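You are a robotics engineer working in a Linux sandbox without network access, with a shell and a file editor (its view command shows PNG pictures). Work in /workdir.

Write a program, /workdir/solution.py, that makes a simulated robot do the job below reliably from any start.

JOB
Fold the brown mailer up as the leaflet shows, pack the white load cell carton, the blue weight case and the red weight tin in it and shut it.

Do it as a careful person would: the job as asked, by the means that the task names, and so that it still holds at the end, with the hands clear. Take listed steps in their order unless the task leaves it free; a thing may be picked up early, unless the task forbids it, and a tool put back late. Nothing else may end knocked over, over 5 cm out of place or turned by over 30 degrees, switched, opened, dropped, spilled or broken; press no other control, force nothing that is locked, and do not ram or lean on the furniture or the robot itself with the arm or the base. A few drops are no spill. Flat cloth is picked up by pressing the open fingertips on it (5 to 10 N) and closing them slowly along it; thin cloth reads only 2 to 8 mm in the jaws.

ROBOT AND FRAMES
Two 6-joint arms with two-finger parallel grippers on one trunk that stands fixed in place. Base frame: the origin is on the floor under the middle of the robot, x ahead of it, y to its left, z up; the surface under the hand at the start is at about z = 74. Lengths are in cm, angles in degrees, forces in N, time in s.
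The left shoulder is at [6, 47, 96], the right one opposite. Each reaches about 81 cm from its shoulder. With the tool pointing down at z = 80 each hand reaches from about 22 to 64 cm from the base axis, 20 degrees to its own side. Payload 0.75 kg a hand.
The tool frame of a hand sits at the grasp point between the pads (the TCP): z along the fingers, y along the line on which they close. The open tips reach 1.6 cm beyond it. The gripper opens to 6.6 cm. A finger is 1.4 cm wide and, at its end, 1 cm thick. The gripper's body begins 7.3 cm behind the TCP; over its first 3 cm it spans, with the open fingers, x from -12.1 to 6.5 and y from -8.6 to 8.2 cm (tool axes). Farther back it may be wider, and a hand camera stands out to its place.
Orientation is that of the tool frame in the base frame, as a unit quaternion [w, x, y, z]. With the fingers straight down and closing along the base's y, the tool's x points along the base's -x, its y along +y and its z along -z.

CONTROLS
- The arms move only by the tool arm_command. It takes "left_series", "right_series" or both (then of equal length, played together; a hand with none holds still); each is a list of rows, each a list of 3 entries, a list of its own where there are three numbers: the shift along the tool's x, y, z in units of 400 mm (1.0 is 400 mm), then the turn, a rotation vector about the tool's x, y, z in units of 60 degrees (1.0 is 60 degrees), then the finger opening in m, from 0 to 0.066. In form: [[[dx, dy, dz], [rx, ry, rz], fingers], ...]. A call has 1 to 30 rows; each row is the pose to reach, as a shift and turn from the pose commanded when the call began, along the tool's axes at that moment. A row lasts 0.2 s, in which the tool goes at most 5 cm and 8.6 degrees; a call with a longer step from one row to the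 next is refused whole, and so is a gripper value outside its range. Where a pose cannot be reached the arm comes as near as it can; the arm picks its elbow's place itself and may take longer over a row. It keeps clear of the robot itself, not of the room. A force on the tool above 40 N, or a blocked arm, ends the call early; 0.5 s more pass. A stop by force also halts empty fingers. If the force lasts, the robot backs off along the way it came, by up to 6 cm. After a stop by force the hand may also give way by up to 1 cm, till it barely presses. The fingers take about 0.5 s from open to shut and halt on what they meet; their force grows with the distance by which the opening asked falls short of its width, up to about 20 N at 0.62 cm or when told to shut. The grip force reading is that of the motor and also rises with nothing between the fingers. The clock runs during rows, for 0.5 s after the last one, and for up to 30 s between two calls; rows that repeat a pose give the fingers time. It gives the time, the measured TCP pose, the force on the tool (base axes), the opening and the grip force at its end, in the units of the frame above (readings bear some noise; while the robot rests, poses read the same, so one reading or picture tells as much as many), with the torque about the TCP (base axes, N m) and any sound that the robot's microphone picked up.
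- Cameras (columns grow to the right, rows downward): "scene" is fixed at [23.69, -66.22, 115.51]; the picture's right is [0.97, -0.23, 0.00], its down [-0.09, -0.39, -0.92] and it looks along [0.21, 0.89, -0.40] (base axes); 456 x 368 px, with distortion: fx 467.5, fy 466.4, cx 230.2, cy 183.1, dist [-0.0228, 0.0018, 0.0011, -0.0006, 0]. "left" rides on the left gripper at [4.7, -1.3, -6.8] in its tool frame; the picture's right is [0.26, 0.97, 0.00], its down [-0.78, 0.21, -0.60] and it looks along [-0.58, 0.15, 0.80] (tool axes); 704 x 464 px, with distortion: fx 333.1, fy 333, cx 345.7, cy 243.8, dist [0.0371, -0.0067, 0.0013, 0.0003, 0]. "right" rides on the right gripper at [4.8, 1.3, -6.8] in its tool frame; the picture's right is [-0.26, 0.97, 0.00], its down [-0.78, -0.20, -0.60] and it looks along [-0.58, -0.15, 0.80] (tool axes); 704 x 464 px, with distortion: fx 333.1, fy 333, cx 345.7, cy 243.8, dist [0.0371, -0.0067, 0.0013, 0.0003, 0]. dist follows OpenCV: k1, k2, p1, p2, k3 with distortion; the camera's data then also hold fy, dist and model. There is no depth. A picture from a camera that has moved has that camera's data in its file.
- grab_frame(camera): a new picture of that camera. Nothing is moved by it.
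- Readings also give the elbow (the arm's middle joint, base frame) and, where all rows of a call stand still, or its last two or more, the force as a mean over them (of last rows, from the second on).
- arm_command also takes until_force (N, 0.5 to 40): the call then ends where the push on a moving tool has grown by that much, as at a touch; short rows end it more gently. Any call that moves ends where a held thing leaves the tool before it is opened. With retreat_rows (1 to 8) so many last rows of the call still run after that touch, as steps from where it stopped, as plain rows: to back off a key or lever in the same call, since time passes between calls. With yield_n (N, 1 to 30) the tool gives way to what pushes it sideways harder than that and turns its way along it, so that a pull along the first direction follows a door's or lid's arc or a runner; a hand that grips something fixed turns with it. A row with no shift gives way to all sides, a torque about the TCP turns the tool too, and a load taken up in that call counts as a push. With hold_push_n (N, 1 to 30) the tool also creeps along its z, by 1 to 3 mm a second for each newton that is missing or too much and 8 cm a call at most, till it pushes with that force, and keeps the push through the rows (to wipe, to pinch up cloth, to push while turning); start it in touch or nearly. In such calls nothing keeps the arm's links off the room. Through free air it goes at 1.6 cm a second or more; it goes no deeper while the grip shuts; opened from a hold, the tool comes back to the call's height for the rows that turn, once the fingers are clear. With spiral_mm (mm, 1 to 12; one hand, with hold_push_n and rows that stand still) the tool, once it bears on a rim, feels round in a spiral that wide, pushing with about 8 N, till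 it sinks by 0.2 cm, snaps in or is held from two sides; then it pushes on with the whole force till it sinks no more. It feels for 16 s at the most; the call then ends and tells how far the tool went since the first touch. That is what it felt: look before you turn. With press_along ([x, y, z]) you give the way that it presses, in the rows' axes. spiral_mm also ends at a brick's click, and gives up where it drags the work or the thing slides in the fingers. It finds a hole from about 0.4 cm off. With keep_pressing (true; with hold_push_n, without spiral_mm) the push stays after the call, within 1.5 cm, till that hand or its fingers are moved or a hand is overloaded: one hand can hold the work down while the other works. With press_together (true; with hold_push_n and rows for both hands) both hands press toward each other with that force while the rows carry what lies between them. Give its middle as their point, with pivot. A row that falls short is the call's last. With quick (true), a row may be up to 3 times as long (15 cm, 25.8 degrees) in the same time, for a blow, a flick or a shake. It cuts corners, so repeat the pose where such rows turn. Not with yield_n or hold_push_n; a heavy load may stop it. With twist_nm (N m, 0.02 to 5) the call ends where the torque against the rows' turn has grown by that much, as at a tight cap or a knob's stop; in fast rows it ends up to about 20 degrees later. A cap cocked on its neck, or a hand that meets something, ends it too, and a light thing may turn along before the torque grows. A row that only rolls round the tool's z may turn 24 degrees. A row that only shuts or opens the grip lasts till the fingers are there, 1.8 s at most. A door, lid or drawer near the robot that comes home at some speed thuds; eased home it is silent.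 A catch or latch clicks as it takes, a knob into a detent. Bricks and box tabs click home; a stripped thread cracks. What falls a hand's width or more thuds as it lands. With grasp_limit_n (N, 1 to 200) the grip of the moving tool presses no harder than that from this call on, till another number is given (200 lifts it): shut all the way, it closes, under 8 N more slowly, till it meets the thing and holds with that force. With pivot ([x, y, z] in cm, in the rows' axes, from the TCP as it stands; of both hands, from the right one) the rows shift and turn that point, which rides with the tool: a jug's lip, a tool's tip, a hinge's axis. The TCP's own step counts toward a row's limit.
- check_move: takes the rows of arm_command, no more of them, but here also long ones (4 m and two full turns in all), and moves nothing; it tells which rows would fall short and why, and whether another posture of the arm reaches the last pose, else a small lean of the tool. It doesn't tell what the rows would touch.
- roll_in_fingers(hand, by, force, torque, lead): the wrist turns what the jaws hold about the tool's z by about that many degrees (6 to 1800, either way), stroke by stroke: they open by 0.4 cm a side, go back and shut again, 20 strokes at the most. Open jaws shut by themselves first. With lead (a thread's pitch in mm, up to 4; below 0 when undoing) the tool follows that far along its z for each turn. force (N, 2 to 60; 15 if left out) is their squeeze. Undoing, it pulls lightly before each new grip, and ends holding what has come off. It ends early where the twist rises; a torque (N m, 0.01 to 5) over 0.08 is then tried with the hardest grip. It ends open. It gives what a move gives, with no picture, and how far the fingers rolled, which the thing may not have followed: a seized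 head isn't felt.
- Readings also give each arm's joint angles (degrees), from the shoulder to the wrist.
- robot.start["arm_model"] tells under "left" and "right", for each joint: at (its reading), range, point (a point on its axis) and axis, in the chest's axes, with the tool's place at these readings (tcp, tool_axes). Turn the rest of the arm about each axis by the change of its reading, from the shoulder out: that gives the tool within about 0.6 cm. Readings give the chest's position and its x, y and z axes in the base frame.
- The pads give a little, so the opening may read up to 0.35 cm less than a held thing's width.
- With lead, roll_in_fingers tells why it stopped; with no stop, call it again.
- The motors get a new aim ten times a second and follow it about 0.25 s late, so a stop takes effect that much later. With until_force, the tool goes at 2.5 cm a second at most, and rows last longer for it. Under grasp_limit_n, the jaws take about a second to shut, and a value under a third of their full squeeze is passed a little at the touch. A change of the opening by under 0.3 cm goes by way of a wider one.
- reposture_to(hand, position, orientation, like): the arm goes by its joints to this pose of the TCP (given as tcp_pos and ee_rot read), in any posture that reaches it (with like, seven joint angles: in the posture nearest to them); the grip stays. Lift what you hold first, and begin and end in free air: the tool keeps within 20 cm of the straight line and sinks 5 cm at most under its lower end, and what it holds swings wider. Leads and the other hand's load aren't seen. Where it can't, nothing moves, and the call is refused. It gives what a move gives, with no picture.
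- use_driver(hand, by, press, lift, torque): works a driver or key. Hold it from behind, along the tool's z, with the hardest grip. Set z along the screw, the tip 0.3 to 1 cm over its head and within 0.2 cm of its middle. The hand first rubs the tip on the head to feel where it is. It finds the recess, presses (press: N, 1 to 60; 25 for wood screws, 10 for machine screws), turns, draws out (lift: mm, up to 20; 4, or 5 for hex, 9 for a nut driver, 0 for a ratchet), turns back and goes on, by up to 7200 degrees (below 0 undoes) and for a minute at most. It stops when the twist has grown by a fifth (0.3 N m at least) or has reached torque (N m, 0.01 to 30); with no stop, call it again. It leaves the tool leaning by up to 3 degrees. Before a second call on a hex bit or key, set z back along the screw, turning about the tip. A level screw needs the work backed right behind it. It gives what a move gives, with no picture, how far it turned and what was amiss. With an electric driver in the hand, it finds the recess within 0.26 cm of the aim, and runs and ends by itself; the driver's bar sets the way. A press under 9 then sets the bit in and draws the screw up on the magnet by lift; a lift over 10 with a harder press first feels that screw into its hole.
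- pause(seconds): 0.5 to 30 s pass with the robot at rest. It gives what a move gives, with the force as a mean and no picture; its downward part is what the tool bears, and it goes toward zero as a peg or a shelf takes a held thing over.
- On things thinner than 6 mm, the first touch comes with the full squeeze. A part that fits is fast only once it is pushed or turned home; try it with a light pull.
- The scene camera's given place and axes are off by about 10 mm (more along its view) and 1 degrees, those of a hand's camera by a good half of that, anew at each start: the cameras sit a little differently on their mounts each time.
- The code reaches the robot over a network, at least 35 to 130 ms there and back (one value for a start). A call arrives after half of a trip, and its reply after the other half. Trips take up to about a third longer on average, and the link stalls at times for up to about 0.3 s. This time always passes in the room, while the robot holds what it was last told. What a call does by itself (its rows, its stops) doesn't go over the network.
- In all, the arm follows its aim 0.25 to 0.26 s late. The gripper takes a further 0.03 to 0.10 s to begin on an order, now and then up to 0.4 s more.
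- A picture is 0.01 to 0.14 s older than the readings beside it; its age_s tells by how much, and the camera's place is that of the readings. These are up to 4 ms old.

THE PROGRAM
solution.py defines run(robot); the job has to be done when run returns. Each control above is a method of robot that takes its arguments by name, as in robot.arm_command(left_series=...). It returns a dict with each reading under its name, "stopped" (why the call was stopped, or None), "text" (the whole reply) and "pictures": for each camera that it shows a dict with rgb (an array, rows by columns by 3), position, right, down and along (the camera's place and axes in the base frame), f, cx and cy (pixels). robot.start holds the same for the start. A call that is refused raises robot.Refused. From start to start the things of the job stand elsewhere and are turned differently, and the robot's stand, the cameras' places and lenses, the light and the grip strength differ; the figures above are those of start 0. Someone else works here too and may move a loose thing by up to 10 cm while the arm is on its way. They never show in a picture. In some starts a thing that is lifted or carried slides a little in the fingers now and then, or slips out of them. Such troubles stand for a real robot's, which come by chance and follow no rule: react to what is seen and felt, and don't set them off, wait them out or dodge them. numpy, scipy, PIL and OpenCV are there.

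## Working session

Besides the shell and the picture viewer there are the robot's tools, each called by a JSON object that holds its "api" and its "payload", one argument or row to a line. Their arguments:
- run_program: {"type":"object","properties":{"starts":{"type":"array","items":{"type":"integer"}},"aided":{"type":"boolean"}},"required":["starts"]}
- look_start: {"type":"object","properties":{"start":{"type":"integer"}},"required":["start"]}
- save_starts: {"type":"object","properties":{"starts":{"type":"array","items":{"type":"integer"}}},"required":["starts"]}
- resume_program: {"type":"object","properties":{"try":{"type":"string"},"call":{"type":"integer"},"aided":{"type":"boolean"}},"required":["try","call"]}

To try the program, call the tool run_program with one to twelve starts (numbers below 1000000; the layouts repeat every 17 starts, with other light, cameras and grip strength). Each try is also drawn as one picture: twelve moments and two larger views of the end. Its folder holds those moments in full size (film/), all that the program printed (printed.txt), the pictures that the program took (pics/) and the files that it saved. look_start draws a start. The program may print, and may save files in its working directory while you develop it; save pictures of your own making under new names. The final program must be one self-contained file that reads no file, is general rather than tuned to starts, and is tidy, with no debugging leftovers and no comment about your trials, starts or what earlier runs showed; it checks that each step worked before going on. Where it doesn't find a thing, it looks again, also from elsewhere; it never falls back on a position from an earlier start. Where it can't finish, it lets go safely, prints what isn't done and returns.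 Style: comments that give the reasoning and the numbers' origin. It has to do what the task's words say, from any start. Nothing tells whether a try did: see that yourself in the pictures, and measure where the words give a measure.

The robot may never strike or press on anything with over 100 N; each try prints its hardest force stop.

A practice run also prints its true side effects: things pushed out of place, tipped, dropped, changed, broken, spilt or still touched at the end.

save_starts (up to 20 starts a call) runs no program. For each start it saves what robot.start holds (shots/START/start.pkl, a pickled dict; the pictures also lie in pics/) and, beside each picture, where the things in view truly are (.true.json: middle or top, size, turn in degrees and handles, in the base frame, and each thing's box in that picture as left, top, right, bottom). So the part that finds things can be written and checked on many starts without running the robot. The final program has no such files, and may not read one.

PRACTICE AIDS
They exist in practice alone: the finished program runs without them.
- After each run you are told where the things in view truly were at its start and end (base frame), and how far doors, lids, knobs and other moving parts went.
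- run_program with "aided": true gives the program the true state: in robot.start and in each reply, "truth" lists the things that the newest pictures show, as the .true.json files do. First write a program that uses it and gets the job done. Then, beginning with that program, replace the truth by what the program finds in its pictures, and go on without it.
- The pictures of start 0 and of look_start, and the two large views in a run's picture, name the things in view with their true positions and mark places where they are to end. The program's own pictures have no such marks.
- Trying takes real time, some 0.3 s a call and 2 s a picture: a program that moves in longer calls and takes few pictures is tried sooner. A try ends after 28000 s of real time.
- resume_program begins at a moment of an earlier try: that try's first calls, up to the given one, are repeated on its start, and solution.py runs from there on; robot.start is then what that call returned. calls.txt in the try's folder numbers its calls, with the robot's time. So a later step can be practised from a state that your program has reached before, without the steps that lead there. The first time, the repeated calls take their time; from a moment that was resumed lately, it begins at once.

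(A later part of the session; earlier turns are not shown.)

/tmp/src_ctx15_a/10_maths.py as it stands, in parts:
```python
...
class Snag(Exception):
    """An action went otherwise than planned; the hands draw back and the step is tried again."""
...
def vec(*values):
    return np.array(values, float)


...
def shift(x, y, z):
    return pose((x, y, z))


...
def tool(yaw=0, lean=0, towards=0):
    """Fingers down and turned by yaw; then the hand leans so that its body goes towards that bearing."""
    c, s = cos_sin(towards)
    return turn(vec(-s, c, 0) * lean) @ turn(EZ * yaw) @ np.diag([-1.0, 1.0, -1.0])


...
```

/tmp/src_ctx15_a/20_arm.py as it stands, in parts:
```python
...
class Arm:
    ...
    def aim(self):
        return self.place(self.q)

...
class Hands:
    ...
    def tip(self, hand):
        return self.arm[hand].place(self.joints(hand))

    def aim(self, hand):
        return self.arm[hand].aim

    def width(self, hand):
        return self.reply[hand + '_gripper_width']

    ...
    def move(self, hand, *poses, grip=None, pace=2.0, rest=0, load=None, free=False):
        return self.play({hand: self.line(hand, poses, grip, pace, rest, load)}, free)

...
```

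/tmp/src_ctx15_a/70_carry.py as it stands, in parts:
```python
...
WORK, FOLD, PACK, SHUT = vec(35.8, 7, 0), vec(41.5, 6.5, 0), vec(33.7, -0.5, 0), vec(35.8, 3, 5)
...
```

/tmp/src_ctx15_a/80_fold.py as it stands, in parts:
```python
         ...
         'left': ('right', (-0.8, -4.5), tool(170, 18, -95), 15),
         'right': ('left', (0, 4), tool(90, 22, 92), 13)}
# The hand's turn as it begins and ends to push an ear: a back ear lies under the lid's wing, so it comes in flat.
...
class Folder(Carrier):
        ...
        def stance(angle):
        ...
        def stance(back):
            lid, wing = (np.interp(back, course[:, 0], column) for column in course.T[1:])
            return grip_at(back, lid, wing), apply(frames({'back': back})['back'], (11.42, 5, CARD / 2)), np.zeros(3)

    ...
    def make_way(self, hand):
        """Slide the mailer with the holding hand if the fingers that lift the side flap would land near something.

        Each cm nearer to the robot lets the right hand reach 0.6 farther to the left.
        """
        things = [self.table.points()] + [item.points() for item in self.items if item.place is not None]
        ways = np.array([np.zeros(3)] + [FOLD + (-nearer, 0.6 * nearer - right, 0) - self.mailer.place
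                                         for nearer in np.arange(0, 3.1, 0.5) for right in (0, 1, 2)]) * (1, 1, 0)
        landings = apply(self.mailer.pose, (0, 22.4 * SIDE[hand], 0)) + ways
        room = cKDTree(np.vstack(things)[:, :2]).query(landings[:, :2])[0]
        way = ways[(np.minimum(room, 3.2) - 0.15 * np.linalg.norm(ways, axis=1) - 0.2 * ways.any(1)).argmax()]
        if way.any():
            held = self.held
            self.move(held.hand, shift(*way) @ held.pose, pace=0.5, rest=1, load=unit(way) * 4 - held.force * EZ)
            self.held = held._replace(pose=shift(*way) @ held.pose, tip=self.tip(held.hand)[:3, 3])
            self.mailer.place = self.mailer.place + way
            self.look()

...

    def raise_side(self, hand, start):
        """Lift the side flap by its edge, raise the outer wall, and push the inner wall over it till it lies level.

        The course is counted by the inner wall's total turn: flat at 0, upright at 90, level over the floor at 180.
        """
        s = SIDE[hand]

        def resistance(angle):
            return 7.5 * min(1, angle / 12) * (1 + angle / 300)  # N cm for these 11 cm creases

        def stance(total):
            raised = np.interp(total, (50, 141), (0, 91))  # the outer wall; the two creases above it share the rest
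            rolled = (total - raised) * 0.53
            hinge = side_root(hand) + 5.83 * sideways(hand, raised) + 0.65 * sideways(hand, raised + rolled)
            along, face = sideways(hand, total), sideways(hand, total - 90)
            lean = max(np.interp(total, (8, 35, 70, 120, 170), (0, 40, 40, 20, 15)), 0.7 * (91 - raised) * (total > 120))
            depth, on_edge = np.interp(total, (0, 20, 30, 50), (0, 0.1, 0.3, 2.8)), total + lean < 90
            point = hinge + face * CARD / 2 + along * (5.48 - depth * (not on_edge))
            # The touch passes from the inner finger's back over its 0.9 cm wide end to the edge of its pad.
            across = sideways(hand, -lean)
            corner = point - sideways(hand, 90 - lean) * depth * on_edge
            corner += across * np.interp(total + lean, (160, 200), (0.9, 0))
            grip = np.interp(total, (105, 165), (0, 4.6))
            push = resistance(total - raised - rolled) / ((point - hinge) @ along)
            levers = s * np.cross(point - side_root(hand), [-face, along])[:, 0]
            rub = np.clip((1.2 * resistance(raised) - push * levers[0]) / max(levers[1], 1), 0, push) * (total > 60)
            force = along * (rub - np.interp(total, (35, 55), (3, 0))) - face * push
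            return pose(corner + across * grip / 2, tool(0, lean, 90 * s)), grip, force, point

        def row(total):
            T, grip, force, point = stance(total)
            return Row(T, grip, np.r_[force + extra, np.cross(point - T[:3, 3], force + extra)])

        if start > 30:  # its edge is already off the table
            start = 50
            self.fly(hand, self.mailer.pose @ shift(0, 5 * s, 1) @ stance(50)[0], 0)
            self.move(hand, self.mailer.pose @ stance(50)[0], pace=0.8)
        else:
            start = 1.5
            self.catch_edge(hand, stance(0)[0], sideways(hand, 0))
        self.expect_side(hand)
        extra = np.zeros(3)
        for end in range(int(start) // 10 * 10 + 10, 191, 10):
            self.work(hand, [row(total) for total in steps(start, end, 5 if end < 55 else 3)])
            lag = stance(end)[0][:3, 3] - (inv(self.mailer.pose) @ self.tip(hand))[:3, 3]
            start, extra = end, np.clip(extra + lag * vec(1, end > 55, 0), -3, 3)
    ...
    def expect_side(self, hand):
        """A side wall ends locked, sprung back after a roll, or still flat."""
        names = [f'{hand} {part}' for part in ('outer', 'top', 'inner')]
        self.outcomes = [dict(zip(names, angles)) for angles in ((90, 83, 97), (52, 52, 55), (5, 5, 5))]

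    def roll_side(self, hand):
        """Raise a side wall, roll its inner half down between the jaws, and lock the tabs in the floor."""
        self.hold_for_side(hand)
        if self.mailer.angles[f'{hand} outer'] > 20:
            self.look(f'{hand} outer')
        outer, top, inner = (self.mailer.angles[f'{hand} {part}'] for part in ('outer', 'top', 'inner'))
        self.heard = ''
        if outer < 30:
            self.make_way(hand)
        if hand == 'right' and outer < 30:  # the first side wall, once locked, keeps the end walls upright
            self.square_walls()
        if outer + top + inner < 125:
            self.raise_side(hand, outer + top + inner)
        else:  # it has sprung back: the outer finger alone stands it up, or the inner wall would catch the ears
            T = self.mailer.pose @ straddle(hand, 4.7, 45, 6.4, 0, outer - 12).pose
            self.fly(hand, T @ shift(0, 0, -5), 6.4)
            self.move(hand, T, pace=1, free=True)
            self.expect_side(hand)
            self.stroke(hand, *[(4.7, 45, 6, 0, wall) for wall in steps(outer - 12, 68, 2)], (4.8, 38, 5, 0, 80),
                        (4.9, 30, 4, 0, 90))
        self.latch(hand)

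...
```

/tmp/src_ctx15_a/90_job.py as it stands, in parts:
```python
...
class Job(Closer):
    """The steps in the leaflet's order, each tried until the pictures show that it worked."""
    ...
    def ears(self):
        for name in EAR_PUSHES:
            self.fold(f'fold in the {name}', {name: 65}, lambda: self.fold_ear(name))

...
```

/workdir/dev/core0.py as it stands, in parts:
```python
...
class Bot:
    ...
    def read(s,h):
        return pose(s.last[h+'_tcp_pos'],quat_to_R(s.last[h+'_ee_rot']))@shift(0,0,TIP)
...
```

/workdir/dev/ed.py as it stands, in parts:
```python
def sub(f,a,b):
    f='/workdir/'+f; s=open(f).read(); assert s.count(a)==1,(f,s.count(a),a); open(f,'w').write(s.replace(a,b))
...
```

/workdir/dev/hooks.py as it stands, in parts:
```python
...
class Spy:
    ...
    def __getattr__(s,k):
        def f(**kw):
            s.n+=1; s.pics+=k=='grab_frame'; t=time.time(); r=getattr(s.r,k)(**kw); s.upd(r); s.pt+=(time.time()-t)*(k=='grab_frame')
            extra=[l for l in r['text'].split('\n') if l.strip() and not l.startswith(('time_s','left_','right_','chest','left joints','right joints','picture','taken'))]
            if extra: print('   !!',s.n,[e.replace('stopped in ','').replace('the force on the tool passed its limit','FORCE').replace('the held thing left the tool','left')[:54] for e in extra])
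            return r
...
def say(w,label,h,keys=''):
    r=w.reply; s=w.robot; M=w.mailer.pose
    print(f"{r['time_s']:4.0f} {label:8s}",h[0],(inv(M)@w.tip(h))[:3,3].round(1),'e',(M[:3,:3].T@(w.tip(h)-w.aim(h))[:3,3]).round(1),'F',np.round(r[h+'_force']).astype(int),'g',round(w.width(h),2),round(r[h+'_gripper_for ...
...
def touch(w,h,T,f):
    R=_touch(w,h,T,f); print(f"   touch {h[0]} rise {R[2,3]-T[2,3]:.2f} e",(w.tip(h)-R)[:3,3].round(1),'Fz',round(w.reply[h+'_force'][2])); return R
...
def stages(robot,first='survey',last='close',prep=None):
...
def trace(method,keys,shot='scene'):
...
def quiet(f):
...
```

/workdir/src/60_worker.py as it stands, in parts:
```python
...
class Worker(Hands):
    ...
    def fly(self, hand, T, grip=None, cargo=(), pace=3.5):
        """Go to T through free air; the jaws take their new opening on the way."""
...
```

{"api": "resume_program", "payload": {
  "try": "072_start138",
  "call": 342,
  "aided": true
}}

```text
start 138: the program ran to its end; ended at 998 s after 115 calls; force stops 0; side effects: none; picture: runs/082_start138/film.png
truly, at the start (base frame, cm): brown mailer middle [35.5, 30.7, 74.1], turned -105.0 degrees; white load cell carton middle [57.3, 8.0, 74.8], turned -110.0 degrees; brown mailer inside top [35.9, 30.6, 74.3], turned -105.0 degrees; blue weight case middle [28.6, -8.8, 74.8], turned 27.0 degrees; red weight tin middle [43.5, -1.4, 74.8], turned -45.0 degrees; brown mailer left outer wall middle [38.7, 42.0, 74.1], turned to -0.0 degrees (shut 90.0, open 0.0); brown mailer left wall top middle [39.5, 45.1, 74.1], turned to 0.0 degrees (shut 90.0, open 0.0); brown mailer left back ear middle [46.6, 39.0, 74.1], turned to 0.0 degrees (shut 90.0, open 0.0); brown mailer left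 inner wall middle [40.4, 48.2, 74.1], turned to 0.0 degrees (shut 90.0, open 0.0); brown mailer left front ear middle [30.3, 43.5, 74.1], turned to -0.0 degrees (shut 90.0, open 0.0); brown mailer back wall middle [43.8, 28.4, 74.1], turned to -0.0 degrees (shut 90.0, open 0.0); brown mailer left lid wing middle [54.6, 35.6, 74.1], turned to 0.0 degrees (shut 90.0, open 0.0); brown mailer front wall middle [27.3, 32.9, 74.1], turned to 0.0 degrees (shut 90.0, open 0.0); brown mailer lid middle [51.9, 26.2, 74.1], turned to -0.0 degrees (shut 90.0, open 0.0); brown mailer right inner wall middle [30.7, 13.1, 74.1], turned to 0.0 degrees (shut 90.0, open 0.0); brown mailer right wall top middle [31.6, 16.2, 74.1], turned to 0.0 degrees (shut 90.0, open 0.0)
truly, at the end (base frame, cm): brown mailer middle [40.3, 6.3, 74.1], turned -89.0 degrees; white load cell carton middle [59.1, 46.2, 74.8], turned -34.0 degrees; brown mailer inside top [40.7, 6.3, 74.3], turned -89.0 degrees; blue weight case middle [30.7, 55.4, 74.8], turned 120.0 degrees; red weight tin middle [49.7, 53.8, 74.8], turned 15.0 degrees; brown mailer left lid wing middle [50.3, 16.2, 83.7], turned to 9.3 degrees (shut 90.0, open 0.0); brown mailer left wall top middle [40.2, 14.8, 80.0], turned to 84.3 degrees (shut 90.0, open 0.0); brown mailer tuck flap middle [56.8, 6.5, 88.3], turned to 0.0 degrees (shut 90.0, open 0.0); brown mailer lid middle [50.5, 6.4, 83.3], turned to -49.6 degrees (shut 90.0, open 0.0); brown mailer left inner wall middle [40.2, 14.4, 77.2], turned to 95.0 degrees (shut 90.0, open 0.0); brown mailer left outer wall middle [40.2, 15.1, 77.1], turned to 89.5 degrees (shut 90.0, open 0.0); brown mailer left front ear middle [36.9, 14.8, 77.1], turned to 89.5 degrees (shut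 90.0, open 0.0); brown mailer back wall middle [46.1, 6.4, 77.1], turned to 87.8 degrees (shut 90.0, open 0.0); balance base middle [36.5, -47.0, 76.8], turned -90.0 degrees; brown mailer front wall middle [34.5, 6.2, 77.0], turned to 86.3 degrees (shut 90.0, open 0.0); brown mailer right lid wing middle [50.7, -3.4, 83.4], turned to 0.2 degrees (shut 90.0, open 0.0)
truly, parts that move: brown mailer left outer wall turns from 90 (shut) to 0 (open) degrees: -0 at the start, -0 to 90.5 on the way, 89.5 at the end; brown mailer left wall top turns from 90 (shut) to 0 (open) degrees: 0 at the start, 0 to 98.1 on the way, 84.3 at the end; brown mailer left back ear turns from 90 (shut) to 0 (open) degrees: 0 at the start, 0 to 94.1 on the way, 89.5 at the end; brown mailer left inner wall turns from 90 (shut) to 0 (open) degrees: 0 at the start, 0 to 109.7 on the way, 95 at the end; brown mailer left front ear turns from 90 (shut) to 0 (open) degrees: -0 at the start, -0 to 92 on the way, 89.5 at the end; brown mailer back wall turns from 90 (shut) to 0 (open) degrees: -0 at the start, -0 to 91 on the way, 87.8 at the end; brown mailer left lid wing turns from 90 (shut) to 0 (open) degrees: 0 at the start, 0 to 9.3 on the way, 9.3 at the end; brown mailer front wall turns from 90 (shut) to 0 (open) degrees: 0 at the start, 0 to 92.4 on the way, 86.3 at the end
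 raise_   l [ 0.4 17.2  3.5] e [ 0.4 -0.   0.3] F [-2  8 -3] g 0.01 21 o [ 0 -7 18] dM [ 0.2  0.2 -2. ] 0 Louter=17 Ltop=24 Linner=12 Rinner=96 Rtop=84 Router=90
 947 raise_   l [ 0.2 16.   5.1] e [ 0.2 -0.5  0.6] F [-1  4 -3] g 0.01 20 o [ -4 -11  16] dM [ 0.1  0.2 -1. ] 0 Louter=30 Ltop=25 Linner=15 Rinner=96 Rtop=84 Router=90
 949 raise_   l [-0.  14.9  6.1] e [-0.  -0.6  0.5] F [-1  4 -2] g 0.01 20 o [ 2 -1 15] dM [ 0.   0.2 -1. ] 0 Louter=41 Ltop=24 Linner=14 Rinner=96 Rtop=84 Router=90
 950 raise_   l [-0.  14.1  6.9] e [-0.  -0.4  0.2] F [ 0  3 -3] g 0.01 20 o [-5 -9 15] dM [ 0.   0.2 -1. ] 0 Louter=51 Ltop=20 Linner=12 Rinner=96 Rtop=84 Router=90
 951 raise_   l [-0.  13.   7.5] e [-0.  -0.2  0.1] F [ 0  2 -5] g 0.01 20 o [ 1 -1 15] dM [ 0.   0.2 -1. ] 0 Louter=60 Ltop=18 Linner=11 Rinner=96 Rtop=84 Router=90
 953 raise_   l [-0.1 11.8  7.8] e [-0.1 -0.2 -0.2] F [-5  4  1] g 0.41 0 o [ 3  2 16] dM [ 0.   0.2 -1. ] 0 Louter=72 Ltop=16 Linner=9 Rinner=96 Rtop=84 Router=90
 954 raise_   l [-0.1 10.9  7.9] e [-0.1  0.  -0.3] F [-5  5  1] g 1.17 0 o [ 4  4 16] dM [-0.   0.2 -1. ] 0 Louter=81 Ltop=16 Linner=9 Rinner=96 Rtop=84 Router=90
 955 raise_   l [-0.1  9.9  7.8] e [-0.1  0.1 -0.3] F [-6  4  2] g 1.93 0 o [-2 -3 13] dM [-0.   0.2 -1. ] 0 Louter=90 Ltop=16 Linner=9 Rinner=96 Rtop=84 Router=90
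 957 raise_   l [-0.1  9.3  7.1] e [-0.1  0.6 -0.6] F [-7  7  4] g 2.68 0 o [ 4  5 15] dM [-0.   0.2 -1. ] 0 Louter=90 Ltop=32 Linner=16 Rinner=96 Rtop=84 Router=90
 959 raise_   l [0.1 9.1 6.7] e [ 0.1  0.6 -0.6] F [-6  6  3] g 3.92 0 o [ 4  3 15] dM [ 0.1  0.2 -1. ] 0 Louter=90 Ltop=48 Linner=15 Rinner=96 Rtop=84 Router=90
 960 raise_   l [0.1 8.9 6.4] e [ 0.1  0.5 -0.4] F [-6  6  2] g 4.17 0 o [-3 -4 14] dM [ 0.1  0.2 -1. ] 0 Louter=90 Ltop=54 Linner=15 Rinner=96 Rtop=84 Router=90
 962 raise_   l [0.1 8.6 6.1] e [ 0.1  0.4 -0.3] F [-3  4  3] g 4.57 0 o [-2 -3 13] dM [ 0.1  0.2 -1. ] 0 Louter=90 Ltop=62 Linner=14 Rinner=96 Rtop=84 Router=90
 963 raise_   l [0.1 8.1 5.6] e [ 0.1  0.2 -0.4] F [-2  4  3] g 4.62 0 o [-2 -2 13] dM [ 0.1  0.2 -1. ] 0 Louter=90 Ltop=73 Linner=13 Rinner=96 Rtop=84 Router=90
 964 raise_   l [-0.   7.8  5.2] e [-0.   0.  -0.3] F [-2  4  3] g 4.63 0 o [-3 -3 14] dM [ 0.1  0.2 -1. ] 0 Louter=90 Ltop=81 Linner=13 Rinner=96 Rtop=84 Router=90
   !! 452 ['heard: click, click']
   998 #457 look l [0.73] [0.1 0.1 0.2] [40.3  6.3  0.7] [ 0.  -0.  -0.3] Louter 90/90 Ltop 83/84 Linner 97/95
CKPT sides 457 t 998 pics 8 cpu 15
real 169 pic time 10
```

```bash
cd /workdir; grep "raise_ \+r" runs/082_start138/printed.txt | sed 's/  */ /g; s/Louter.*Linner.[0-9]* //' | cut -c1-135; sed -n 1,60p src/30_mailer.py | grep -n "outer\|top\|inner"
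```

```text
 842 raise_ r [ -0.4 -20.9 0.9] e [-0.4 0.8 -0. ] F [ 7 2 -3] g 0.0 18 o [-1 3 5] dM [-0.3 0.6 -0.8] 0 Rinner=2 Rtop=2 Router=3
 844 raise_ r [ -0.6 -20.2 1.8] e [-0.6 1.1 0.2] F [ 6 3 -3] g 0.0 17 o [-2 4 6] dM [-0. 1.1 -1.8] 0 Rinner=4 Rtop=5 Router=7
 846 raise_ r [ -0.3 -19.7 2.6] e [-0.3 1. 0.4] F [2 0 1] g 0.0 18 o [0 3 5] dM [ 0.1 1.2 -1.8] 0 Rinner=6 Rtop=7 Router=9
 847 raise_ r [ -0. -18.9 2.1] e [-0. 0.4 0.1] F [-5 -6 3] g 0.0 18 o [-1 4 6] dM [ 0.1 1.4 -1.8] 0 Rinner=7 Rtop=8 Router=10
 849 raise_ r [ 0.2 -17.3 2.2] e [0.2 0.5 0.4] F [-5 -6 4] g 0.0 18 o [-1 3 6] dM [ 0.1 1.6 -1.8] 0 Rinner=10 Rtop=10 Router=13
 850 raise_ r [ 0. -16.4 3.7] e [0. 0.8 0.5] F [ 0 -1 -5] g 0.0 18 o [-2 2 7] dM [ 0.1 1.6 -1.8] 0 Rinner=10 Rtop=11 Router=21
 851 raise_ r [ -0.1 -15.8 4.7] e [-0.1 0.7 0.2] F [-1 -1 -6] g 0.0 18 o [-1 2 7] dM [ 0.1 1.6 -1.8] 0 Rinner=9 Rtop=10 Router=28
 852 raise_ r [ -0. -15.2 5.8] e [-0. 0.4 0.1] F [ 0 -1 -6] g 0.0 18 o [-1 -1 7] dM [ 0.2 1.6 -1.8] 0 Rinner=8 Rtop=8 Router=36
 854 raise_ r [ 0.1 -14.2 6.8] e [0.1 0.3 0.1] F [-1 -3 -3] g 0.0 18 o [ 0 -1 7] dM [ 0.1 1.6 -1.8] 0 Rinner=7 Rtop=8 Router=44
 855 raise_ r [ 0.2 -13.3 7.4] e [ 0.2 -0.1 -0.1] F [-4 -7 0] g 0.0 18 o [-1 -1 8] dM [ 0.1 1.6 -1.8] 0 Rinner=6 Rtop=7 Router=51
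 857 raise_ r [ 0.2 -12.1 7.7] e [ 0.2 -0.1 -0.3] F [-6 -8 1] g 0.36 0 o [-1 -1 10] dM [ 0.1 1.6 -1.8] 0 Rinner=5 Rtop=6 Router=62
 858 raise_ r [ 0.2 -11.2 8. ] e [ 0.2 -0.3 -0.2] F [-5 -8 3] g 1.15 0 o [-2 -2 8] dM [ 0.1 1.6 -1.8] 0 Rinner=4 Rtop=5 Router=71
 859 raise_ r [ -0.1 -10. 7.8] e [-0.1 -0.2 -0.3] F [-6 -7 1] g 1.9 0 o [-4 0 6] dM [ 0.1 1.6 -1.8] 0 Rinner=4 Rtop=5 Router=82
 861 raise_ r [-0.1 -9. 7.4] e [-0.1 -0.3 -0.4] F [-6 -8 2] g 2.62 0 o [-2 -2 8] dM [ 0.2 1.6 -1.8] 0 Rinner=5 Rtop=6 Router=90
 862 raise_ r [ 0. -8.8 7.1] e [ 0. -0.3 -0.2] F [ -6 -10 5] g 3.45 0 o [-1 -1 7] dM [ 0.2 1.6 -1.8] 0 Rinner=10 Rtop=16 Router=90
 863 raise_ r [ 0. -8.6 6.7] e [ 0. -0.2 -0.1] F [-7 -8 6] g 4.17 0 o [-1 -2 8] dM [ 0.2 1.6 -1.8] 0 Rinner=11 Rtop=34 Router=90
 865 raise_ r [ 0.1 -8.4 6.2] e [ 0.1 -0.2 -0.2] F [-5 -7 4] g 4.59 0 o [ 2 -4 7] dM [ 0.2 1.6 -1.8] 0 Rinner=10 Rtop=52 Router=90
 866 raise_ r [ 0.1 -8.1 5.7] e [ 0.1 -0.2 -0.2] F [ -8 -10 6] g 4.59 0 o [-2 -2 8] dM [ 0.2 1.6 -1.8] 0 Rinner=9 Rtop=66 Router=90
 868 raise_ r [ 0.2 -7.9 5.4] e [ 0.2 -0.2 -0. ] F [-3 -5 7] g 4.62 0 o [-1 -2 8] dM [ 0.2 1.6 -1.8] 0 Rinner=8 Rtop=82 Router=90
27:                'outer': ('base', 8.82, [(-5.78, 8.82), (-5.78, 14.65), (5.78, 14.65), (5.78, 8.82)]),
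28:                'top': (hand + ' outer', 14.65, [(-5.35, 14.65), (-5.35, 15.3), (5.35, 15.3), (5.35, 14.65)]),
29:                'inner': (hand + ' top', 15.3, [(-5.35, 15.3), (-5.05, 20.78), (5.05, 20.78), (5.35, 15.3)]),
```

```bash
cd /workdir; python - <<'E'
exec(open('dev/ed.py').read())
f='src/80_fold.py'
sub(f,"'right': ('left', (0, 4), tool(90, 22, 92), 13)}","'right': ('left', (0, 4), tool(90, 22, 92), 17)}")
sub(f,'''        """Slide the mailer with the holding hand if the fingers that lift the side flap would land near something.

        Each cm nearer to the robot lets the right hand reach 0.6 farther to the left.
        """''','''        """Slide the mailer with the holding hand if it has left the right hand's reach, or if the fingers that lift
        the side flap would land near something. Each cm nearer to the robot lets that hand reach 0.6 farther left."""''')
sub(f,'''        room = cKDTree(np.vstack(things)[:, :2]).query(landings[:, :2])[0]
        way = ways[(np.minimum(room, 3.2) - 0.15 * np.linalg.norm(ways, axis=1) - 0.2 * ways.any(1)).argmax()]
''','''        room = cKDTree(np.vstack(things)[:, :2]).query(landings[:, :2])[0]
        beyond = np.maximum((self.mailer.place + ways - FOLD) @ vec(0.6, 1, 0) - 0.6, 0)
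        way = ways[(np.minimum(room, 3.2) - beyond - 0.15 * np.linalg.norm(ways, axis=1) - 0.2 * ways.any(1)).argmax()]
''')
sub(f,'''            self.held = held._replace(pose=shift(*way) @ held.pose, tip=self.tip(held.hand)[:3, 3])
''','''            T = self.aim(held.hand) if self.width(held.hand) > 0.5 else self.touch(held.hand, self.aim(held.hand), held.force)
            self.held = held._replace(pose=T, tip=self.tip(held.hand)[:3, 3])
''')
sub(f,'''    def raise_side(self, hand, start):''','''    def raise_side(self, hand, outer, bent):''')
sub(f,'''level over the floor at 180.
        """''','''level over the floor at 180.
        The flap straightens as it rises, and bends again only when the outer wall stands against the ears. By then
        the finger has to be far from the crease: it sticks there, and on a short lever it would push the box away.
        """''')
sub(f,"np.interp(total, (50, 141), (0, 91))","np.interp(total, (50, 115), (0, 91))")
sub(f,'''            lean = max(np.interp(total, (8, 35, 70, 120, 170), (0, 40, 40, 20, 15)), 0.7 * (91 - raised) * (total > 120))
            depth, on_edge = np.interp(total, (0, 20, 30, 50), (0, 0.1, 0.3, 2.8)), total + lean < 90
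''','''            lean = np.interp(total, (8, 35, 70, 115, 170), (0, 40, 40, 22, 15))
            depth = np.interp(total, (0, 20, 30, 50, 80, 110, 190), (0, 0.1, 0.3, 2.8, 2.8, 1.6, 1.9))  # from the edge
            on_edge = total + lean < 90
''')
sub(f,"np.interp(total, (105, 165), (0, 4.6))","np.interp(total, (110, 165), (0, 5.5))")
sub(f,'''        if start > 30:  # its edge is already off the table
            start = 50
            self.fly(hand, self.mailer.pose @ shift(0, 5 * s, 1) @ stance(50)[0], 0)
            self.move(hand, self.mailer.pose @ stance(50)[0], pace=0.8)
''','''        if outer + bent > 30:  # its edge is already off the table
            start = np.interp(outer - 20, (0, 91), (50, 115))
            self.fly(hand, self.mailer.pose @ shift(0, 5 * s, 1) @ stance(start)[0], 0)
            self.move(hand, self.mailer.pose @ stance(start)[0], pace=0.8)
''')
sub(f,'''        if outer < 30:
            self.make_way(hand)
        if hand''','''        self.make_way(hand)
        if hand''')
sub(f,"self.raise_side(hand, outer + top + inner)","self.raise_side(hand, outer, top + inner)")
E
dev/b.sh runs/072_start138/ck_ears.pkl <<'E'
trace('raise_side','Router Rtop Rinner Louter Ltop Linner')
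run=quiet(lambda robot: stages(robot,'sides','sides'))
E
```

```text
runs/072_start138/ck_ears.pkl resume at 342
```

{"api": "resume_program", "payload": {
  "try": "072_start138",
  "call": 342,
  "aided": true
}}

```text
start 138: the program ran to its end; ended at 990 s after 115 calls; force stops 1, the hardest at 40 N; side effects: none; picture: runs/083_start138/film.png
truly, at the start (base frame, cm): brown mailer middle [35.5, 30.7, 74.1], turned -105.0 degrees; white load cell carton middle [57.3, 8.0, 74.8], turned -110.0 degrees; brown mailer inside top [35.9, 30.6, 74.3], turned -105.0 degrees; blue weight case middle [28.6, -8.8, 74.8], turned 27.0 degrees; red weight tin middle [43.5, -1.4, 74.8], turned -45.0 degrees; brown mailer left outer wall middle [38.7, 42.0, 74.1], turned to -0.0 degrees (shut 90.0, open 0.0); brown mailer left wall top middle [39.5, 45.1, 74.1], turned to 0.0 degrees (shut 90.0, open 0.0); brown mailer left back ear middle [46.6, 39.0, 74.1], turned to 0.0 degrees (shut 90.0, open 0.0); brown mailer left inner wall middle [40.4, 48.2, 74.1], turned to 0.0 degrees (shut 90.0, open 0.0); brown mailer left front ear middle [30.3, 43.5, 74.1], turned to -0.0 degrees (shut 90.0, open 0.0); brown mailer back wall middle [43.8, 28.4, 74.1], turned to -0.0 degrees (shut 90.0, open 0.0); brown mailer left lid wing middle [54.6, 35.6, 74.1], turned to 0.0 degrees (shut 90.0, open 0.0); brown mailer front wall middle [27.3, 32.9, 74.1], turned to 0.0 degrees (shut 90.0, open 0.0); brown mailer lid middle [51.9, 26.2, 74.1], turned to -0.0 degrees (shut 90.0, open 0.0); brown mailer right inner wall middle [30.7, 13.1, 74.1], turned to 0.0 degrees (shut 90.0, open 0.0); brown mailer right wall top middle [31.6, 16.2, 74.1], turned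 to 0.0 degrees (shut 90.0, open 0.0)
truly, at the end (base frame, cm): brown mailer middle [41.2, 6.8, 74.1], turned -90.0 degrees; white load cell carton middle [59.1, 46.2, 74.8], turned -34.0 degrees; brown mailer inside top [41.6, 6.8, 74.3], turned -90.0 degrees; blue weight case middle [30.7, 55.4, 74.8], turned 120.0 degrees; red weight tin middle [49.7, 53.8, 74.8], turned 15.0 degrees; brown mailer left lid wing middle [51.0, 16.6, 83.8], turned to 9.3 degrees (shut 90.0, open 0.0); brown mailer left wall top middle [41.2, 15.3, 80.0], turned to 82.0 degrees (shut 90.0, open 0.0); brown mailer tuck flap middle [57.3, 6.8, 88.6], turned to 0.0 degrees (shut 90.0, open 0.0); brown mailer lid middle [51.2, 6.8, 83.5], turned to -49.5 degrees (shut 90.0, open 0.0); brown mailer left inner wall middle [41.2, 15.0, 77.2], turned to 97.2 degrees (shut 90.0, open 0.0); brown mailer left outer wall middle [41.2, 15.7, 77.1], turned to 89.6 degrees (shut 90.0, open 0.0); brown mailer left front ear middle [37.9, 15.3, 77.1], turned to 89.5 degrees (shut 90.0, open 0.0); brown mailer front wall middle [35.4, 6.8, 77.0], turned to 86.5 degrees (shut 90.0, open 0.0); brown mailer back wall middle [46.9, 6.8, 77.1], turned to 89.2 degrees (shut 90.0, open 0.0); balance base middle [36.5, -47.0, 76.8], turned -90.0 degrees; brown mailer right wall top middle [41.2, -1.7, 80.0], turned to 83.6 degrees (shut 90.0, open 0.0)
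truly, parts that move: brown mailer left outer wall turns from 90 (shut) to 0 (open) degrees: -0 at the start, -0 to 90.4 on the way, 89.6 at the end; brown mailer left wall top turns from 90 (shut) to 0 (open) degrees: 0 at the start, 0 to 98.8 on the way, 82 at the end; brown mailer left back ear turns from 90 (shut) to 0 (open) degrees: 0 at the start, 0 to 94.1 on the way, 89.5 at the end; brown mailer left inner wall turns from 90 (shut) to 0 (open) degrees: 0 at the start, 0 to 109.7 on the way, 97.2 at the end; brown mailer left front ear turns from 90 (shut) to 0 (open) degrees: -0 at the start, -0 to 92 on the way, 89.5 at the end; brown mailer back wall turns from 90 (shut) to 0 (open) degrees: -0 at the start, -0 to 91.4 on the way, 89.2 at the end; brown mailer left lid wing turns from 90 (shut) to 0 (open) degrees: 0 at the start, 0 to 9.3 on the way, 9.3 at the end; brown mailer front wall turns from 90 (shut) to 0 (open) degrees: 0 at the start, 0 to 92.4 on the way, 86.5 at the end
/97
CKPT sides 457 t 990 pics 8 cpu 16
real 164 pic time 10
```

```bash
cd /workdir; cat > dev/sl.sh <<'E'
#!/bin/bash
python3 - "$1" <<'P'
import sys,re
for l in open('/workdir/runs/'+sys.argv[1]+'/log.txt'):
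    l=re.sub(r' +',' ',l.rstrip())
    m=re.search(r'\w ([rl]) \[',l)
    if m and 'dM' in l:
        h=m.group(1).upper(); head,tail=l.rsplit('] ',1)
        l=head.replace('[ ','[')+'] '+' '.join(t[1:].replace('outer','o').replace('inner','i').replace('top','t') for t in sorted(tail.split()[1:],key=lambda t:'oti'.index(t[1])) if t[0]==h)
    print(l[:150])
P
E
chmod +x dev/sl.sh; dev/sl.sh $(ls runs | tail -1)
```

```text
 touch l rise -0.01 e [-0.2 0. -0. ] Fz 24
 809 #348 look r [0.93] [0.1 0.1 0.2] [40.4 7.6 0.6] [-0.1 0. 0.6]
 touch r rise -0.18 e [-0.2 -0.4 0. ] Fz 14
 840 catch_ r [-0.2 -21.7 -0.2] e [-0.2 0.2 0. ] F [-9 -14 10] g 0.0 18 o [-1 0 24] dM [0.1 -0. -0.6] o=-0 t=0 i=-0
 841 catch_ r [-0.2 -21.7 -0.2] e [-0.2 -0.1 0. ] F [-10 -17 11] g 0.0 18 o [0 -1 23] dM [0.1 -0. -0.6] o=-0 t=0 i=-0
 844 catch_ r [-0. -21.6 -0.2] e [-0. -0. -0.1] F [3 -6 -1] g 0.0 18 o [-2 2 26] dM [0.1 0.1 0.4] o=0 t=0 i=-0
 845 raise_ r [0. -21.5 0.8] e [0. 0.1 -0.2] F [7 -1 -4] g 0.0 18 o [-2 8 25] dM [0.1 0.1 0.4] o=2 t=3 i=2
 847 raise_ r [-0. -21.2 1.7] e [-0. 0.1 0. ] F [4 -5 -2] g 0.0 18 o [-2 8 25] dM [0. -0. 0.4] o=-0 t=10 i=11
 848 raise_ r [0. -20. 2.7] e [0. 0.7 0.5] F [2 -1 1] g 0.0 18 o [-3 8 26] dM [0.1 -0. 0.4] o=8 t=13 i=12
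 850 raise_ r [-0.3 -18.7 2.1] e [-0.3 0.5 0.1] F [-6 -5 3] g 0.0 18 o [-2 5 26] dM [0.1 -0. 0.4] o=12 t=12 i=10
 852 raise_ r [0.1 -17.5 2. ] e [0.1 0.3 0.2] F [-7 -11 4] g 0.0 18 o [0 6 25] dM [0.1 0. 0.4] o=4 t=28 i=17
 853 raise_ r [0.1 -16.8 3.9] e [0.1 0.3 0.3] F [-3 -7 -3] g 0.0 18 o [-2 5 24] dM [0.1 -0. 0.4] o=20 t=25 i=11
 854 raise_ r [0. -15.5 5.7] e [0. 0.6 0.4] F [1 -1 -5] g 0.0 18 o [0 4 25] dM [0.1 -0. 0.4] o=38 t=20 i=9
 856 raise_ r [-0. -14.1 7. ] e [-0. 0.7 0.3] F [1 -1 -6] g 0.0 18 o [-3 4 25] dM [0.1 -0. 0.4] o=50 t=18 i=8
 857 raise_ r [-0. -12.9 8.3] e [-0. 0.2 0.1] F [-6 -7 0] g 0.0 18 o [-2 2 25] dM [0.1 -0. 0.4] o=61 t=17 i=7
 858 raise_ r [0.1 -11.3 9.2] e [0.1 -0.1 -0.1] F [-6 -7 0] g 0.0 18 o [-2 1 24] dM [0.1 -0. 0.4] o=71 t=16 i=7
 859 raise_ r [0.2 -9.2 9.6] e [0.2 -0.2 -0.3] F [-6 -8 0] g 0.0 18 o [-2 0 24] dM [0.1 -0. 0.4] o=83 t=16 i=7
 860 raise_ r [0.1 -8.3 9.4] e [0.1 -0.2 -0.1] F [-6 -7 1] g 0.9 0 o [-5 2 24] dM [0.1 -0. 0.4] o=90 t=18 i=8
 862 raise_ r [0.1 -8. 9. ] e [0.1 -0. 0. ] F [-6 -7 1] g 2.07 0 o [-4 2 24] dM [0.1 -0. 0.4] o=90 t=24 i=12
 863 raise_ r [0.1 -7.9 8.4] e [0.1 0. 0.1] F [-5 -7 3] g 2.97 0 o [-4 2 23] dM [0.1 -0. 0.4] o=90 t=30 i=15
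 864 raise_ r [0.1 -7.9 7.7] e [0.1 -0. 0. ] F [-5 -5 4] g 4.04 0 o [-4 0 22] dM [0.1 -0. 0.4] o=90 t=40 i=16
 865 raise_ r [0. -8. 6.9] e [0. -0.2 -0.2] F [-6 -7 2] g 4.98 0 o [-4 0 26] dM [0.1 -0. 0.4] o=87 t=56 i=16
 867 raise_ r [0. -7.9 6.2] e [0. -0.2 -0.2] F [-2 -2 4] g 5.55 0 o [-1 -3 24] dM [0.1 -0. 0.4] o=89 t=65 i=14
 869 raise_ r [0. -7.6 5.5] e [0. -0.3 -0.3] F [-6 -6 4] g 5.55 0 o [0 -3 23] dM [0.1 -0. 0.4] o=90 t=75 i=13
 870 raise_ r [0. -7.4 5.1] e [0. -0.1 -0.1] F [2 0 5] g 5.55 0 o [-3 -1 23] dM [0.1 -0. 0.4] o=90 t=81 i=13
 !! 397 ['heard: click, click', 'stops so far: 1, the hardest at 40 N', 'row 4 (right hand): FORCE at 40 N (the readings are fr']
While trying to lock the right wall: stopped in row 4 (right hand): the force on the tool passed its limit at 40 N (the readings are from after the st
 !! 398 ['stops so far: 1, the hardest at 40 N']
 !! 399 ['stops so far: 1, the hardest at 40 N']
 !! 400 ['stops so far: 1, the hardest at 40 N']
 !! 401 ['stops so far: 1, the hardest at 40 N']
 !! 402 ['stops so far: 1, the hardest at 40 N']
 !! 403 ['stops so far: 1, the hardest at 40 N']
 903 #404 look r [0.73] [0.1 0.1 0.2] [40.5 7.3 0.7] [ 0. -0. 0.7] Router 90/90 Rtop 83/83 Rinner 97/96
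 !! 405 ['stops so far: 1, the hardest at 40 N']
 !! 406 ['stops so far: 1, the hardest at 40 N']
 !! 407 ['stops so far: 1, the hardest at 40 N']
 !! 408 ['stops so far: 1, the hardest at 40 N']
 916 #409 look l [0.79] [0.1 0.1 0.2] [40.6 6.8 0.8] [ 0.1 -0.3 -0.2]
 !! 411 ['stops so far: 1, the hardest at 40 N']
 !! 412 ['stops so far: 1, the hardest at 40 N']
 !! 413 ['stops so far: 1, the hardest at 40 N']
 !! 414 ['stops so far: 1, the hardest at 40 N']
 !! 415 ['stops so far: 1, the hardest at 40 N']
 touch l rise -0.22 e [-0.3 0.1 0. ] Fz 13
 !! 416 ['stops so far: 1, the hardest at 40 N']
 927 catch_ l [-0.2 22.3 -0.2] e [-0.2 0.4 0. ] F [-11 14 15] g 0.0 21 o [-4 -3 4] dM [-0.1 0.3 0.2] o=-0 t=0 i=-0
 !! 417 ['stops so far: 1, the hardest at 40 N']
 928 catch_ l [-0.1 22. -0.2] e [-0.1 0.1 -0. ] F [-9 11 7] g 0.0 21 o [0 -1 6] dM [-0.1 0.3 0.2] o=-0 t=0 i=-0
 !! 418 ['stops so far: 1, the hardest at 40 N']
 930 catch_ l [-0.1 21.9 -0.2] e [-0.1 0.3 -0. ] F [-10 17 15] g 0.0 20 o [1 0 5] dM [0. 0.2 0.2] o=0 t=0 i=-0
 !! 419 ['stops so far: 1, the hardest at 40 N']
 932 catch_ l [0.1 21.5 -0.1] e [0.1 -0.1 -0. ] F [2 6 -3] g 0.0 20 o [-2 -6 7] dM [0.3 -0.2 0.2] o=1 t=0 i=-0
 !! 420 ['stops so far: 1, the hardest at 40 N']
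 934 raise_ l [0.2 21.4 1. ] e [0.2 -0.2 0.1] F [7 4 -3] g 0.0 20 o [2 -6 16] dM [0.4 -0.1 0.2] o=3 t=4 i=3
 !! 421 ['stops so far: 1, the hardest at 40 N']
 935 raise_ l [0.3 21.5 1.6] e [0.3 0.2 0. ] F [5 7 -2] g 0.0 20 o [-5 -16 16] dM [0. 0.3 -0.8] o=-0 t=10 i=11
 !! 422 ['stops so far: 1, the hardest at 40 N']
 937 raise_ l [0.4 20.9 2.3] e [0.4 0.2 0.1] F [1 8 6] g 0.0 20 o [5 -4 17] dM [0. 0.2 -0.8] o=-0 t=14 i=16
 !! 423 ['stops so far: 1, the hardest at 40 N']
 939 raise_ l [-0.3 18.6 1.9] e [-0.3 -0.6 -0.1] F [-3 4 2] g 0.0 20 o [1 -6 16] dM [0. 0.2 -0.8] o=13 t=11 i=11
 !! 424 ['stops so far: 1, the hardest at 40 N']
 940 raise_ l [0. 17.7 1.9] e [0. -0.1 0.1] F [-6 8 5] g 0.0 20 o [-6 -15 16] dM [0.2 0.3 -1.8] o=3 t=29 i=19
 !! 425 ['stops so far: 1, the hardest at 40 N']
 942 raise_ l [0.1 16.9 3.9] e [0.1 -0.3 0.2] F [-1 4 -2] g 0.0 20 o [-6 -14 13] dM [0.2 0.3 -1.8] o=18 t=30 i=17
 !! 426 ['stops so far: 1, the hardest at 40 N']
 943 raise_ l [0. 15.5 5.6] e [0. -0.6 0.4] F [0 2 -4] g 0.0 20 o [-6 -12 15] dM [0.2 0.3 -1.8] o=35 t=27 i=14
 !! 427 ['stops so far: 1, the hardest at 40 N']
 944 raise_ l [-0.1 14.3 6.9] e [-0.1 -0.5 0.2] F [0 2 -3] g 0.0 20 o [-4 -10 15] dM [0.1 0.3 -1.8] o=48 t=23 i=12
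 !! 428 ['stops so far: 1, the hardest at 40 N']
 945 raise_ l [-0.2 12.9 8.1] e [-0.2 -0.2 -0.1] F [0 2 -5] g 0.0 20 o [-5 -10 14] dM [0.2 0.2 -1.8] o=60 t=19 i=10
 !! 429 ['stops so far: 1, the hardest at 40 N']
 947 raise_ l [0. 11.2 9.1] e [0. 0. -0.3] F [-4 3 -2] g 0.0 20 o [-3 -5 12] dM [0.1 0.3 -1.8] o=71 t=18 i=9
 !! 430 ['stops so far: 1, the hardest at 40 N']
 948 raise_ l [0.1 9.2 9.6] e [0.1 0.2 -0.4] F [-5 4 0] g 0.0 20 o [4 4 15] dM [0.1 0.3 -1.8] o=83 t=18 i=9
 !! 431 ['stops so far: 1, the hardest at 40 N']
 949 raise_ l [0.2 8.3 9.3] e [0.2 0.2 -0.2] F [-5 6 2] g 0.93 0 o [-3 -7 13] dM [0.1 0.3 -1.8] o=90 t=20 i=10
 !! 432 ['stops so far: 1, the hardest at 40 N']
 950 raise_ l [0.1 8.1 8.6] e [0.1 0.2 -0.3] F [-6 6 1] g 1.95 0 o [-3 -7 13] dM [0.1 0.3 -1.8] o=90 t=26 i=14
 !! 433 ['stops so far: 1, the hardest at 40 N']
 952 raise_ l [0.1 8.1 8. ] e [0.1 0.2 -0.3] F [-3 4 2] g 3.02 0 o [-2 -2 11] dM [0.1 0.2 -1.8] o=90 t=33 i=17
 !! 434 ['stops so far: 1, the hardest at 40 N']
 953 raise_ l [0.1 8.1 7.5] e [0.1 0.3 -0.2] F [-5 4 3] g 3.96 0 o [-2 -3 13] dM [0.1 0.2 -1.8] o=90 t=41 i=17
 !! 435 ['stops so far: 1, the hardest at 40 N']
 954 raise_ l [0. 8.1 6.8] e [0. 0.2 -0.2] F [-5 4 4] g 5.0 1 o [-3 -4 13] dM [0.1 0.2 -1.8] o=90 t=51 i=17
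 !! 436 ['stops so far: 1, the hardest at 40 N']
 956 raise_ l [0. 7.8 6.2] e [0. 0.1 -0.3] F [-5 5 2] g 5.5 0 o [5 5 14] dM [0.1 0.2 -1.8] o=90 t=62 i=16
 !! 437 ['stops so far: 1, the hardest at 40 N']
 957 raise_ l [0. 7.7 5.5] e [0. 0.3 -0.3] F [-4 4 3] g 5.5 0 o [5 4 14] dM [0.1 0.2 -1.8] o=90 t=71 i=16
 !! 438 ['stops so far: 1, the hardest at 40 N']
 958 raise_ l [0. 7.2 5.1] e [0. -0.1 -0.1] F [1 1 5] g 5.5 0 o [4 3 14] dM [0.1 0.2 -1.8] o=90 t=78 i=15
 !! 440 ['stops so far: 1, the hardest at 40 N']
 !! 441 ['stops so far: 1, the hardest at 40 N']
 !! 442 ['stops so far: 1, the hardest at 40 N']
 !! 443 ['stops so far: 1, the hardest at 40 N']
 !! 444 ['stops so far: 1, the hardest at 40 N']
 !! 445 ['stops so far: 1, the hardest at 40 N']
 !! 446 ['stops so far: 1, the hardest at 40 N']
 !! 447 ['stops so far: 1, the hardest at 40 N']
 !! 448 ['stops so far: 1, the hardest at 40 N']
 !! 449 ['stops so far: 1, the hardest at 40 N']
 !! 450 ['stops so far: 1, the hardest at 40 N']
 !! 451 ['stops so far: 1, the hardest at 40 N']
 !! 452 ['heard: click, click', 'stops so far: 1, the hardest at 40 N']
 !! 453 ['stops so far: 1, the hardest at 40 N']
 !! 454 ['stops so far: 1, the hardest at 40 N']
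 !! 455 ['stops so far: 1, the hardest at 40 N']
 !! 456 ['stops so far: 1, the hardest at 40 N']
 990 #457 look l [0.75] [0.1 0.1 0.2] [41.2 6.8 0.2] [0. 0. 0.2] Louter 90/90 Ltop 83/82 Linner 97/97
CKPT sides 457 t 990 pics 8 cpu 16
real 164 pic time 10
```

```bash
cd /workdir; sed -i "s/'picture','taken'))/'picture','taken','stops so far'))/" dev/hooks.py; python - <<'E'
exec(open('dev/ed.py').read())
f='src/80_fold.py'
sub(f,'''        """A side wall ends locked, sprung back after a roll, or still flat."""''','''        """A side wall ends locked, sprung back after a roll or after only being raised, or still flat."""''')
sub(f,"((90, 83, 97), (52, 52, 55), (5, 5, 5))","((90, 83, 97), (52, 52, 55), (48, 15, 10), (5, 5, 5))")
E
cat > /tmp/abort.py <<'E'
_work=Job.work; _rs=Job.raise_side
def raise_side(w,hand,outer,bent):
    cut=CUTS[hand].pop(0) if CUTS[hand] else 999; print('RAISE',hand,round(outer),round(bent),'cut at segment',cut); n=[0]
    def work(h,rows):
        n[0]+=1
        if n[0]>cut: raise Snag('test abort')
        r=_work(w,h,rows)
        if n[0]%4==0: say(w,'raise',h,'Router Rtop Rinner Louter Ltop Linner')
        return r
    w.work=work; w.robot.grab_frame(camera='scene')
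    try: _rs(w,hand,outer,bent)
    finally: del w.work
Job.raise_side=raise_side
run=quiet(lambda robot: stages(robot,'sides','sides'))
E
(echo "CUTS={'right':[6,11],'left':[8,9]}"; cat /tmp/abort.py) | dev/b.sh runs/072_start138/ck_ears.pkl
```

```text
runs/072_start138/ck_ears.pkl resume at 342
```

{"api": "resume_program", "payload": {
  "try": "072_start138",
  "call": 342,
  "aided": true
}}

```text
start 138: the program ran to its end; ended at 1301 s after 252 calls; force stops 1, the hardest at 40 N; side effects: none; picture: runs/084_start138/film.png
truly, at the start (base frame, cm): brown mailer middle [35.5, 30.7, 74.1], turned -105.0 degrees; white load cell carton middle [57.3, 8.0, 74.8], turned -110.0 degrees; brown mailer inside top [35.9, 30.6, 74.3], turned -105.0 degrees; blue weight case middle [28.6, -8.8, 74.8], turned 27.0 degrees; red weight tin middle [43.5, -1.4, 74.8], turned -45.0 degrees; brown mailer left outer wall middle [38.7, 42.0, 74.1], turned to -0.0 degrees (shut 90.0, open 0.0); brown mailer left wall top middle [39.5, 45.1, 74.1], turned to 0.0 degrees (shut 90.0, open 0.0); brown mailer left back ear middle [46.6, 39.0, 74.1], turned to 0.0 degrees (shut 90.0, open 0.0); brown mailer left inner wall middle [40.4, 48.2, 74.1], turned to 0.0 degrees (shut 90.0, open 0.0); brown mailer left front ear middle [30.3, 43.5, 74.1], turned to -0.0 degrees (shut 90.0, open 0.0); brown mailer back wall middle [43.8, 28.4, 74.1], turned to -0.0 degrees (shut 90.0, open 0.0); brown mailer left lid wing middle [54.6, 35.6, 74.1], turned to 0.0 degrees (shut 90.0, open 0.0); brown mailer front wall middle [27.3, 32.9, 74.1], turned to 0.0 degrees (shut 90.0, open 0.0); brown mailer lid middle [51.9, 26.2, 74.1], turned to -0.0 degrees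 (shut 90.0, open 0.0); brown mailer right inner wall middle [30.7, 13.1, 74.1], turned to 0.0 degrees (shut 90.0, open 0.0); brown mailer right wall top middle [31.6, 16.2, 74.1], turned to 0.0 degrees (shut 90.0, open 0.0)
truly, at the end (base frame, cm): brown mailer middle [41.3, 2.9, 74.1], turned -92.0 degrees; white load cell carton middle [59.1, 46.2, 74.8], turned -34.0 degrees; brown mailer inside top [41.7, 2.9, 74.3], turned -92.0 degrees; blue weight case middle [30.7, 55.4, 74.8], turned 120.0 degrees; red weight tin middle [49.7, 53.8, 74.8], turned 15.0 degrees; brown mailer left inner wall middle [41.8, 15.5, 81.0], turned to 65.3 degrees (shut 90.0, open 0.0); brown mailer left lid wing middle [52.3, 12.3, 83.4], turned to 9.6 degrees (shut 90.0, open 0.0); brown mailer lid middle [52.0, 2.5, 83.0], turned to -50.5 degrees (shut 90.0, open 0.0); brown mailer tuck flap middle [58.6, 2.2, 87.5], turned to -0.0 degrees (shut 90.0, open 0.0); brown mailer left wall top middle [41.9, 16.4, 78.1], turned to 8.0 degrees (shut 90.0, open 0.0); brown mailer left front ear middle [38.3, 11.6, 77.1], turned to 89.1 degrees (shut 90.0, open 0.0); brown mailer left back ear middle [45.1, 11.2, 77.1], turned to 91.4 degrees (shut 90.0, open 0.0); brown mailer left outer wall middle [41.8, 14.0, 76.0], turned to 39.9 degrees (shut 90.0, open 0.0); brown mailer front wall middle [35.4, 3.2, 77.0], turned to 85.4 degrees (shut 90.0, open 0.0); brown mailer back wall middle [47.2, 2.7, 77.1], turned to 84.8 degrees (shut 90.0, open 0.0); brown mailer right wall top middle [41.0, -5.6, 80.0], turned to 83.0 degrees (shut 90.0, open 0.0)
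truly, parts that move: brown mailer left outer wall turns from 90 (shut) to 0 (open) degrees: -0 at the start, -0.1 to 90.6 on the way, 39.9 at the end; brown mailer left wall top turns from 90 (shut) to 0 (open) degrees: 0 at the start, -0.5 to 19.7 on the way, 8 at the end; brown mailer left back ear turns from 90 (shut) to 0 (open) degrees: 0 at the start, 0 to 95 on the way, 91.4 at the end; brown mailer left inner wall turns from 90 (shut) to 0 (open) degrees: 0 at the start, -0.5 to 124.5 on the way, 65.3 at the end; brown mailer left front ear turns from 90 (shut) to 0 (open) degrees: -0 at the start, -0 to 92.7 on the way, 89.1 at the end; brown mailer back wall turns from 90 (shut) to 0 (open) degrees: -0 at the start, -0 to 91.7 on the way, 84.8 at the end; brown mailer left lid wing turns from 90 (shut) to 0 (open) degrees: 0 at the start, 0 to 9.6 on the way, 9.6 at the end; brown mailer front wall turns from 90 (shut) to 0 (open) degrees: 0 at the start, 0 to 92.4 on the way, 85.4 at the end
.GiveUp: could not lock the left wall

real 511 pic time 42
```

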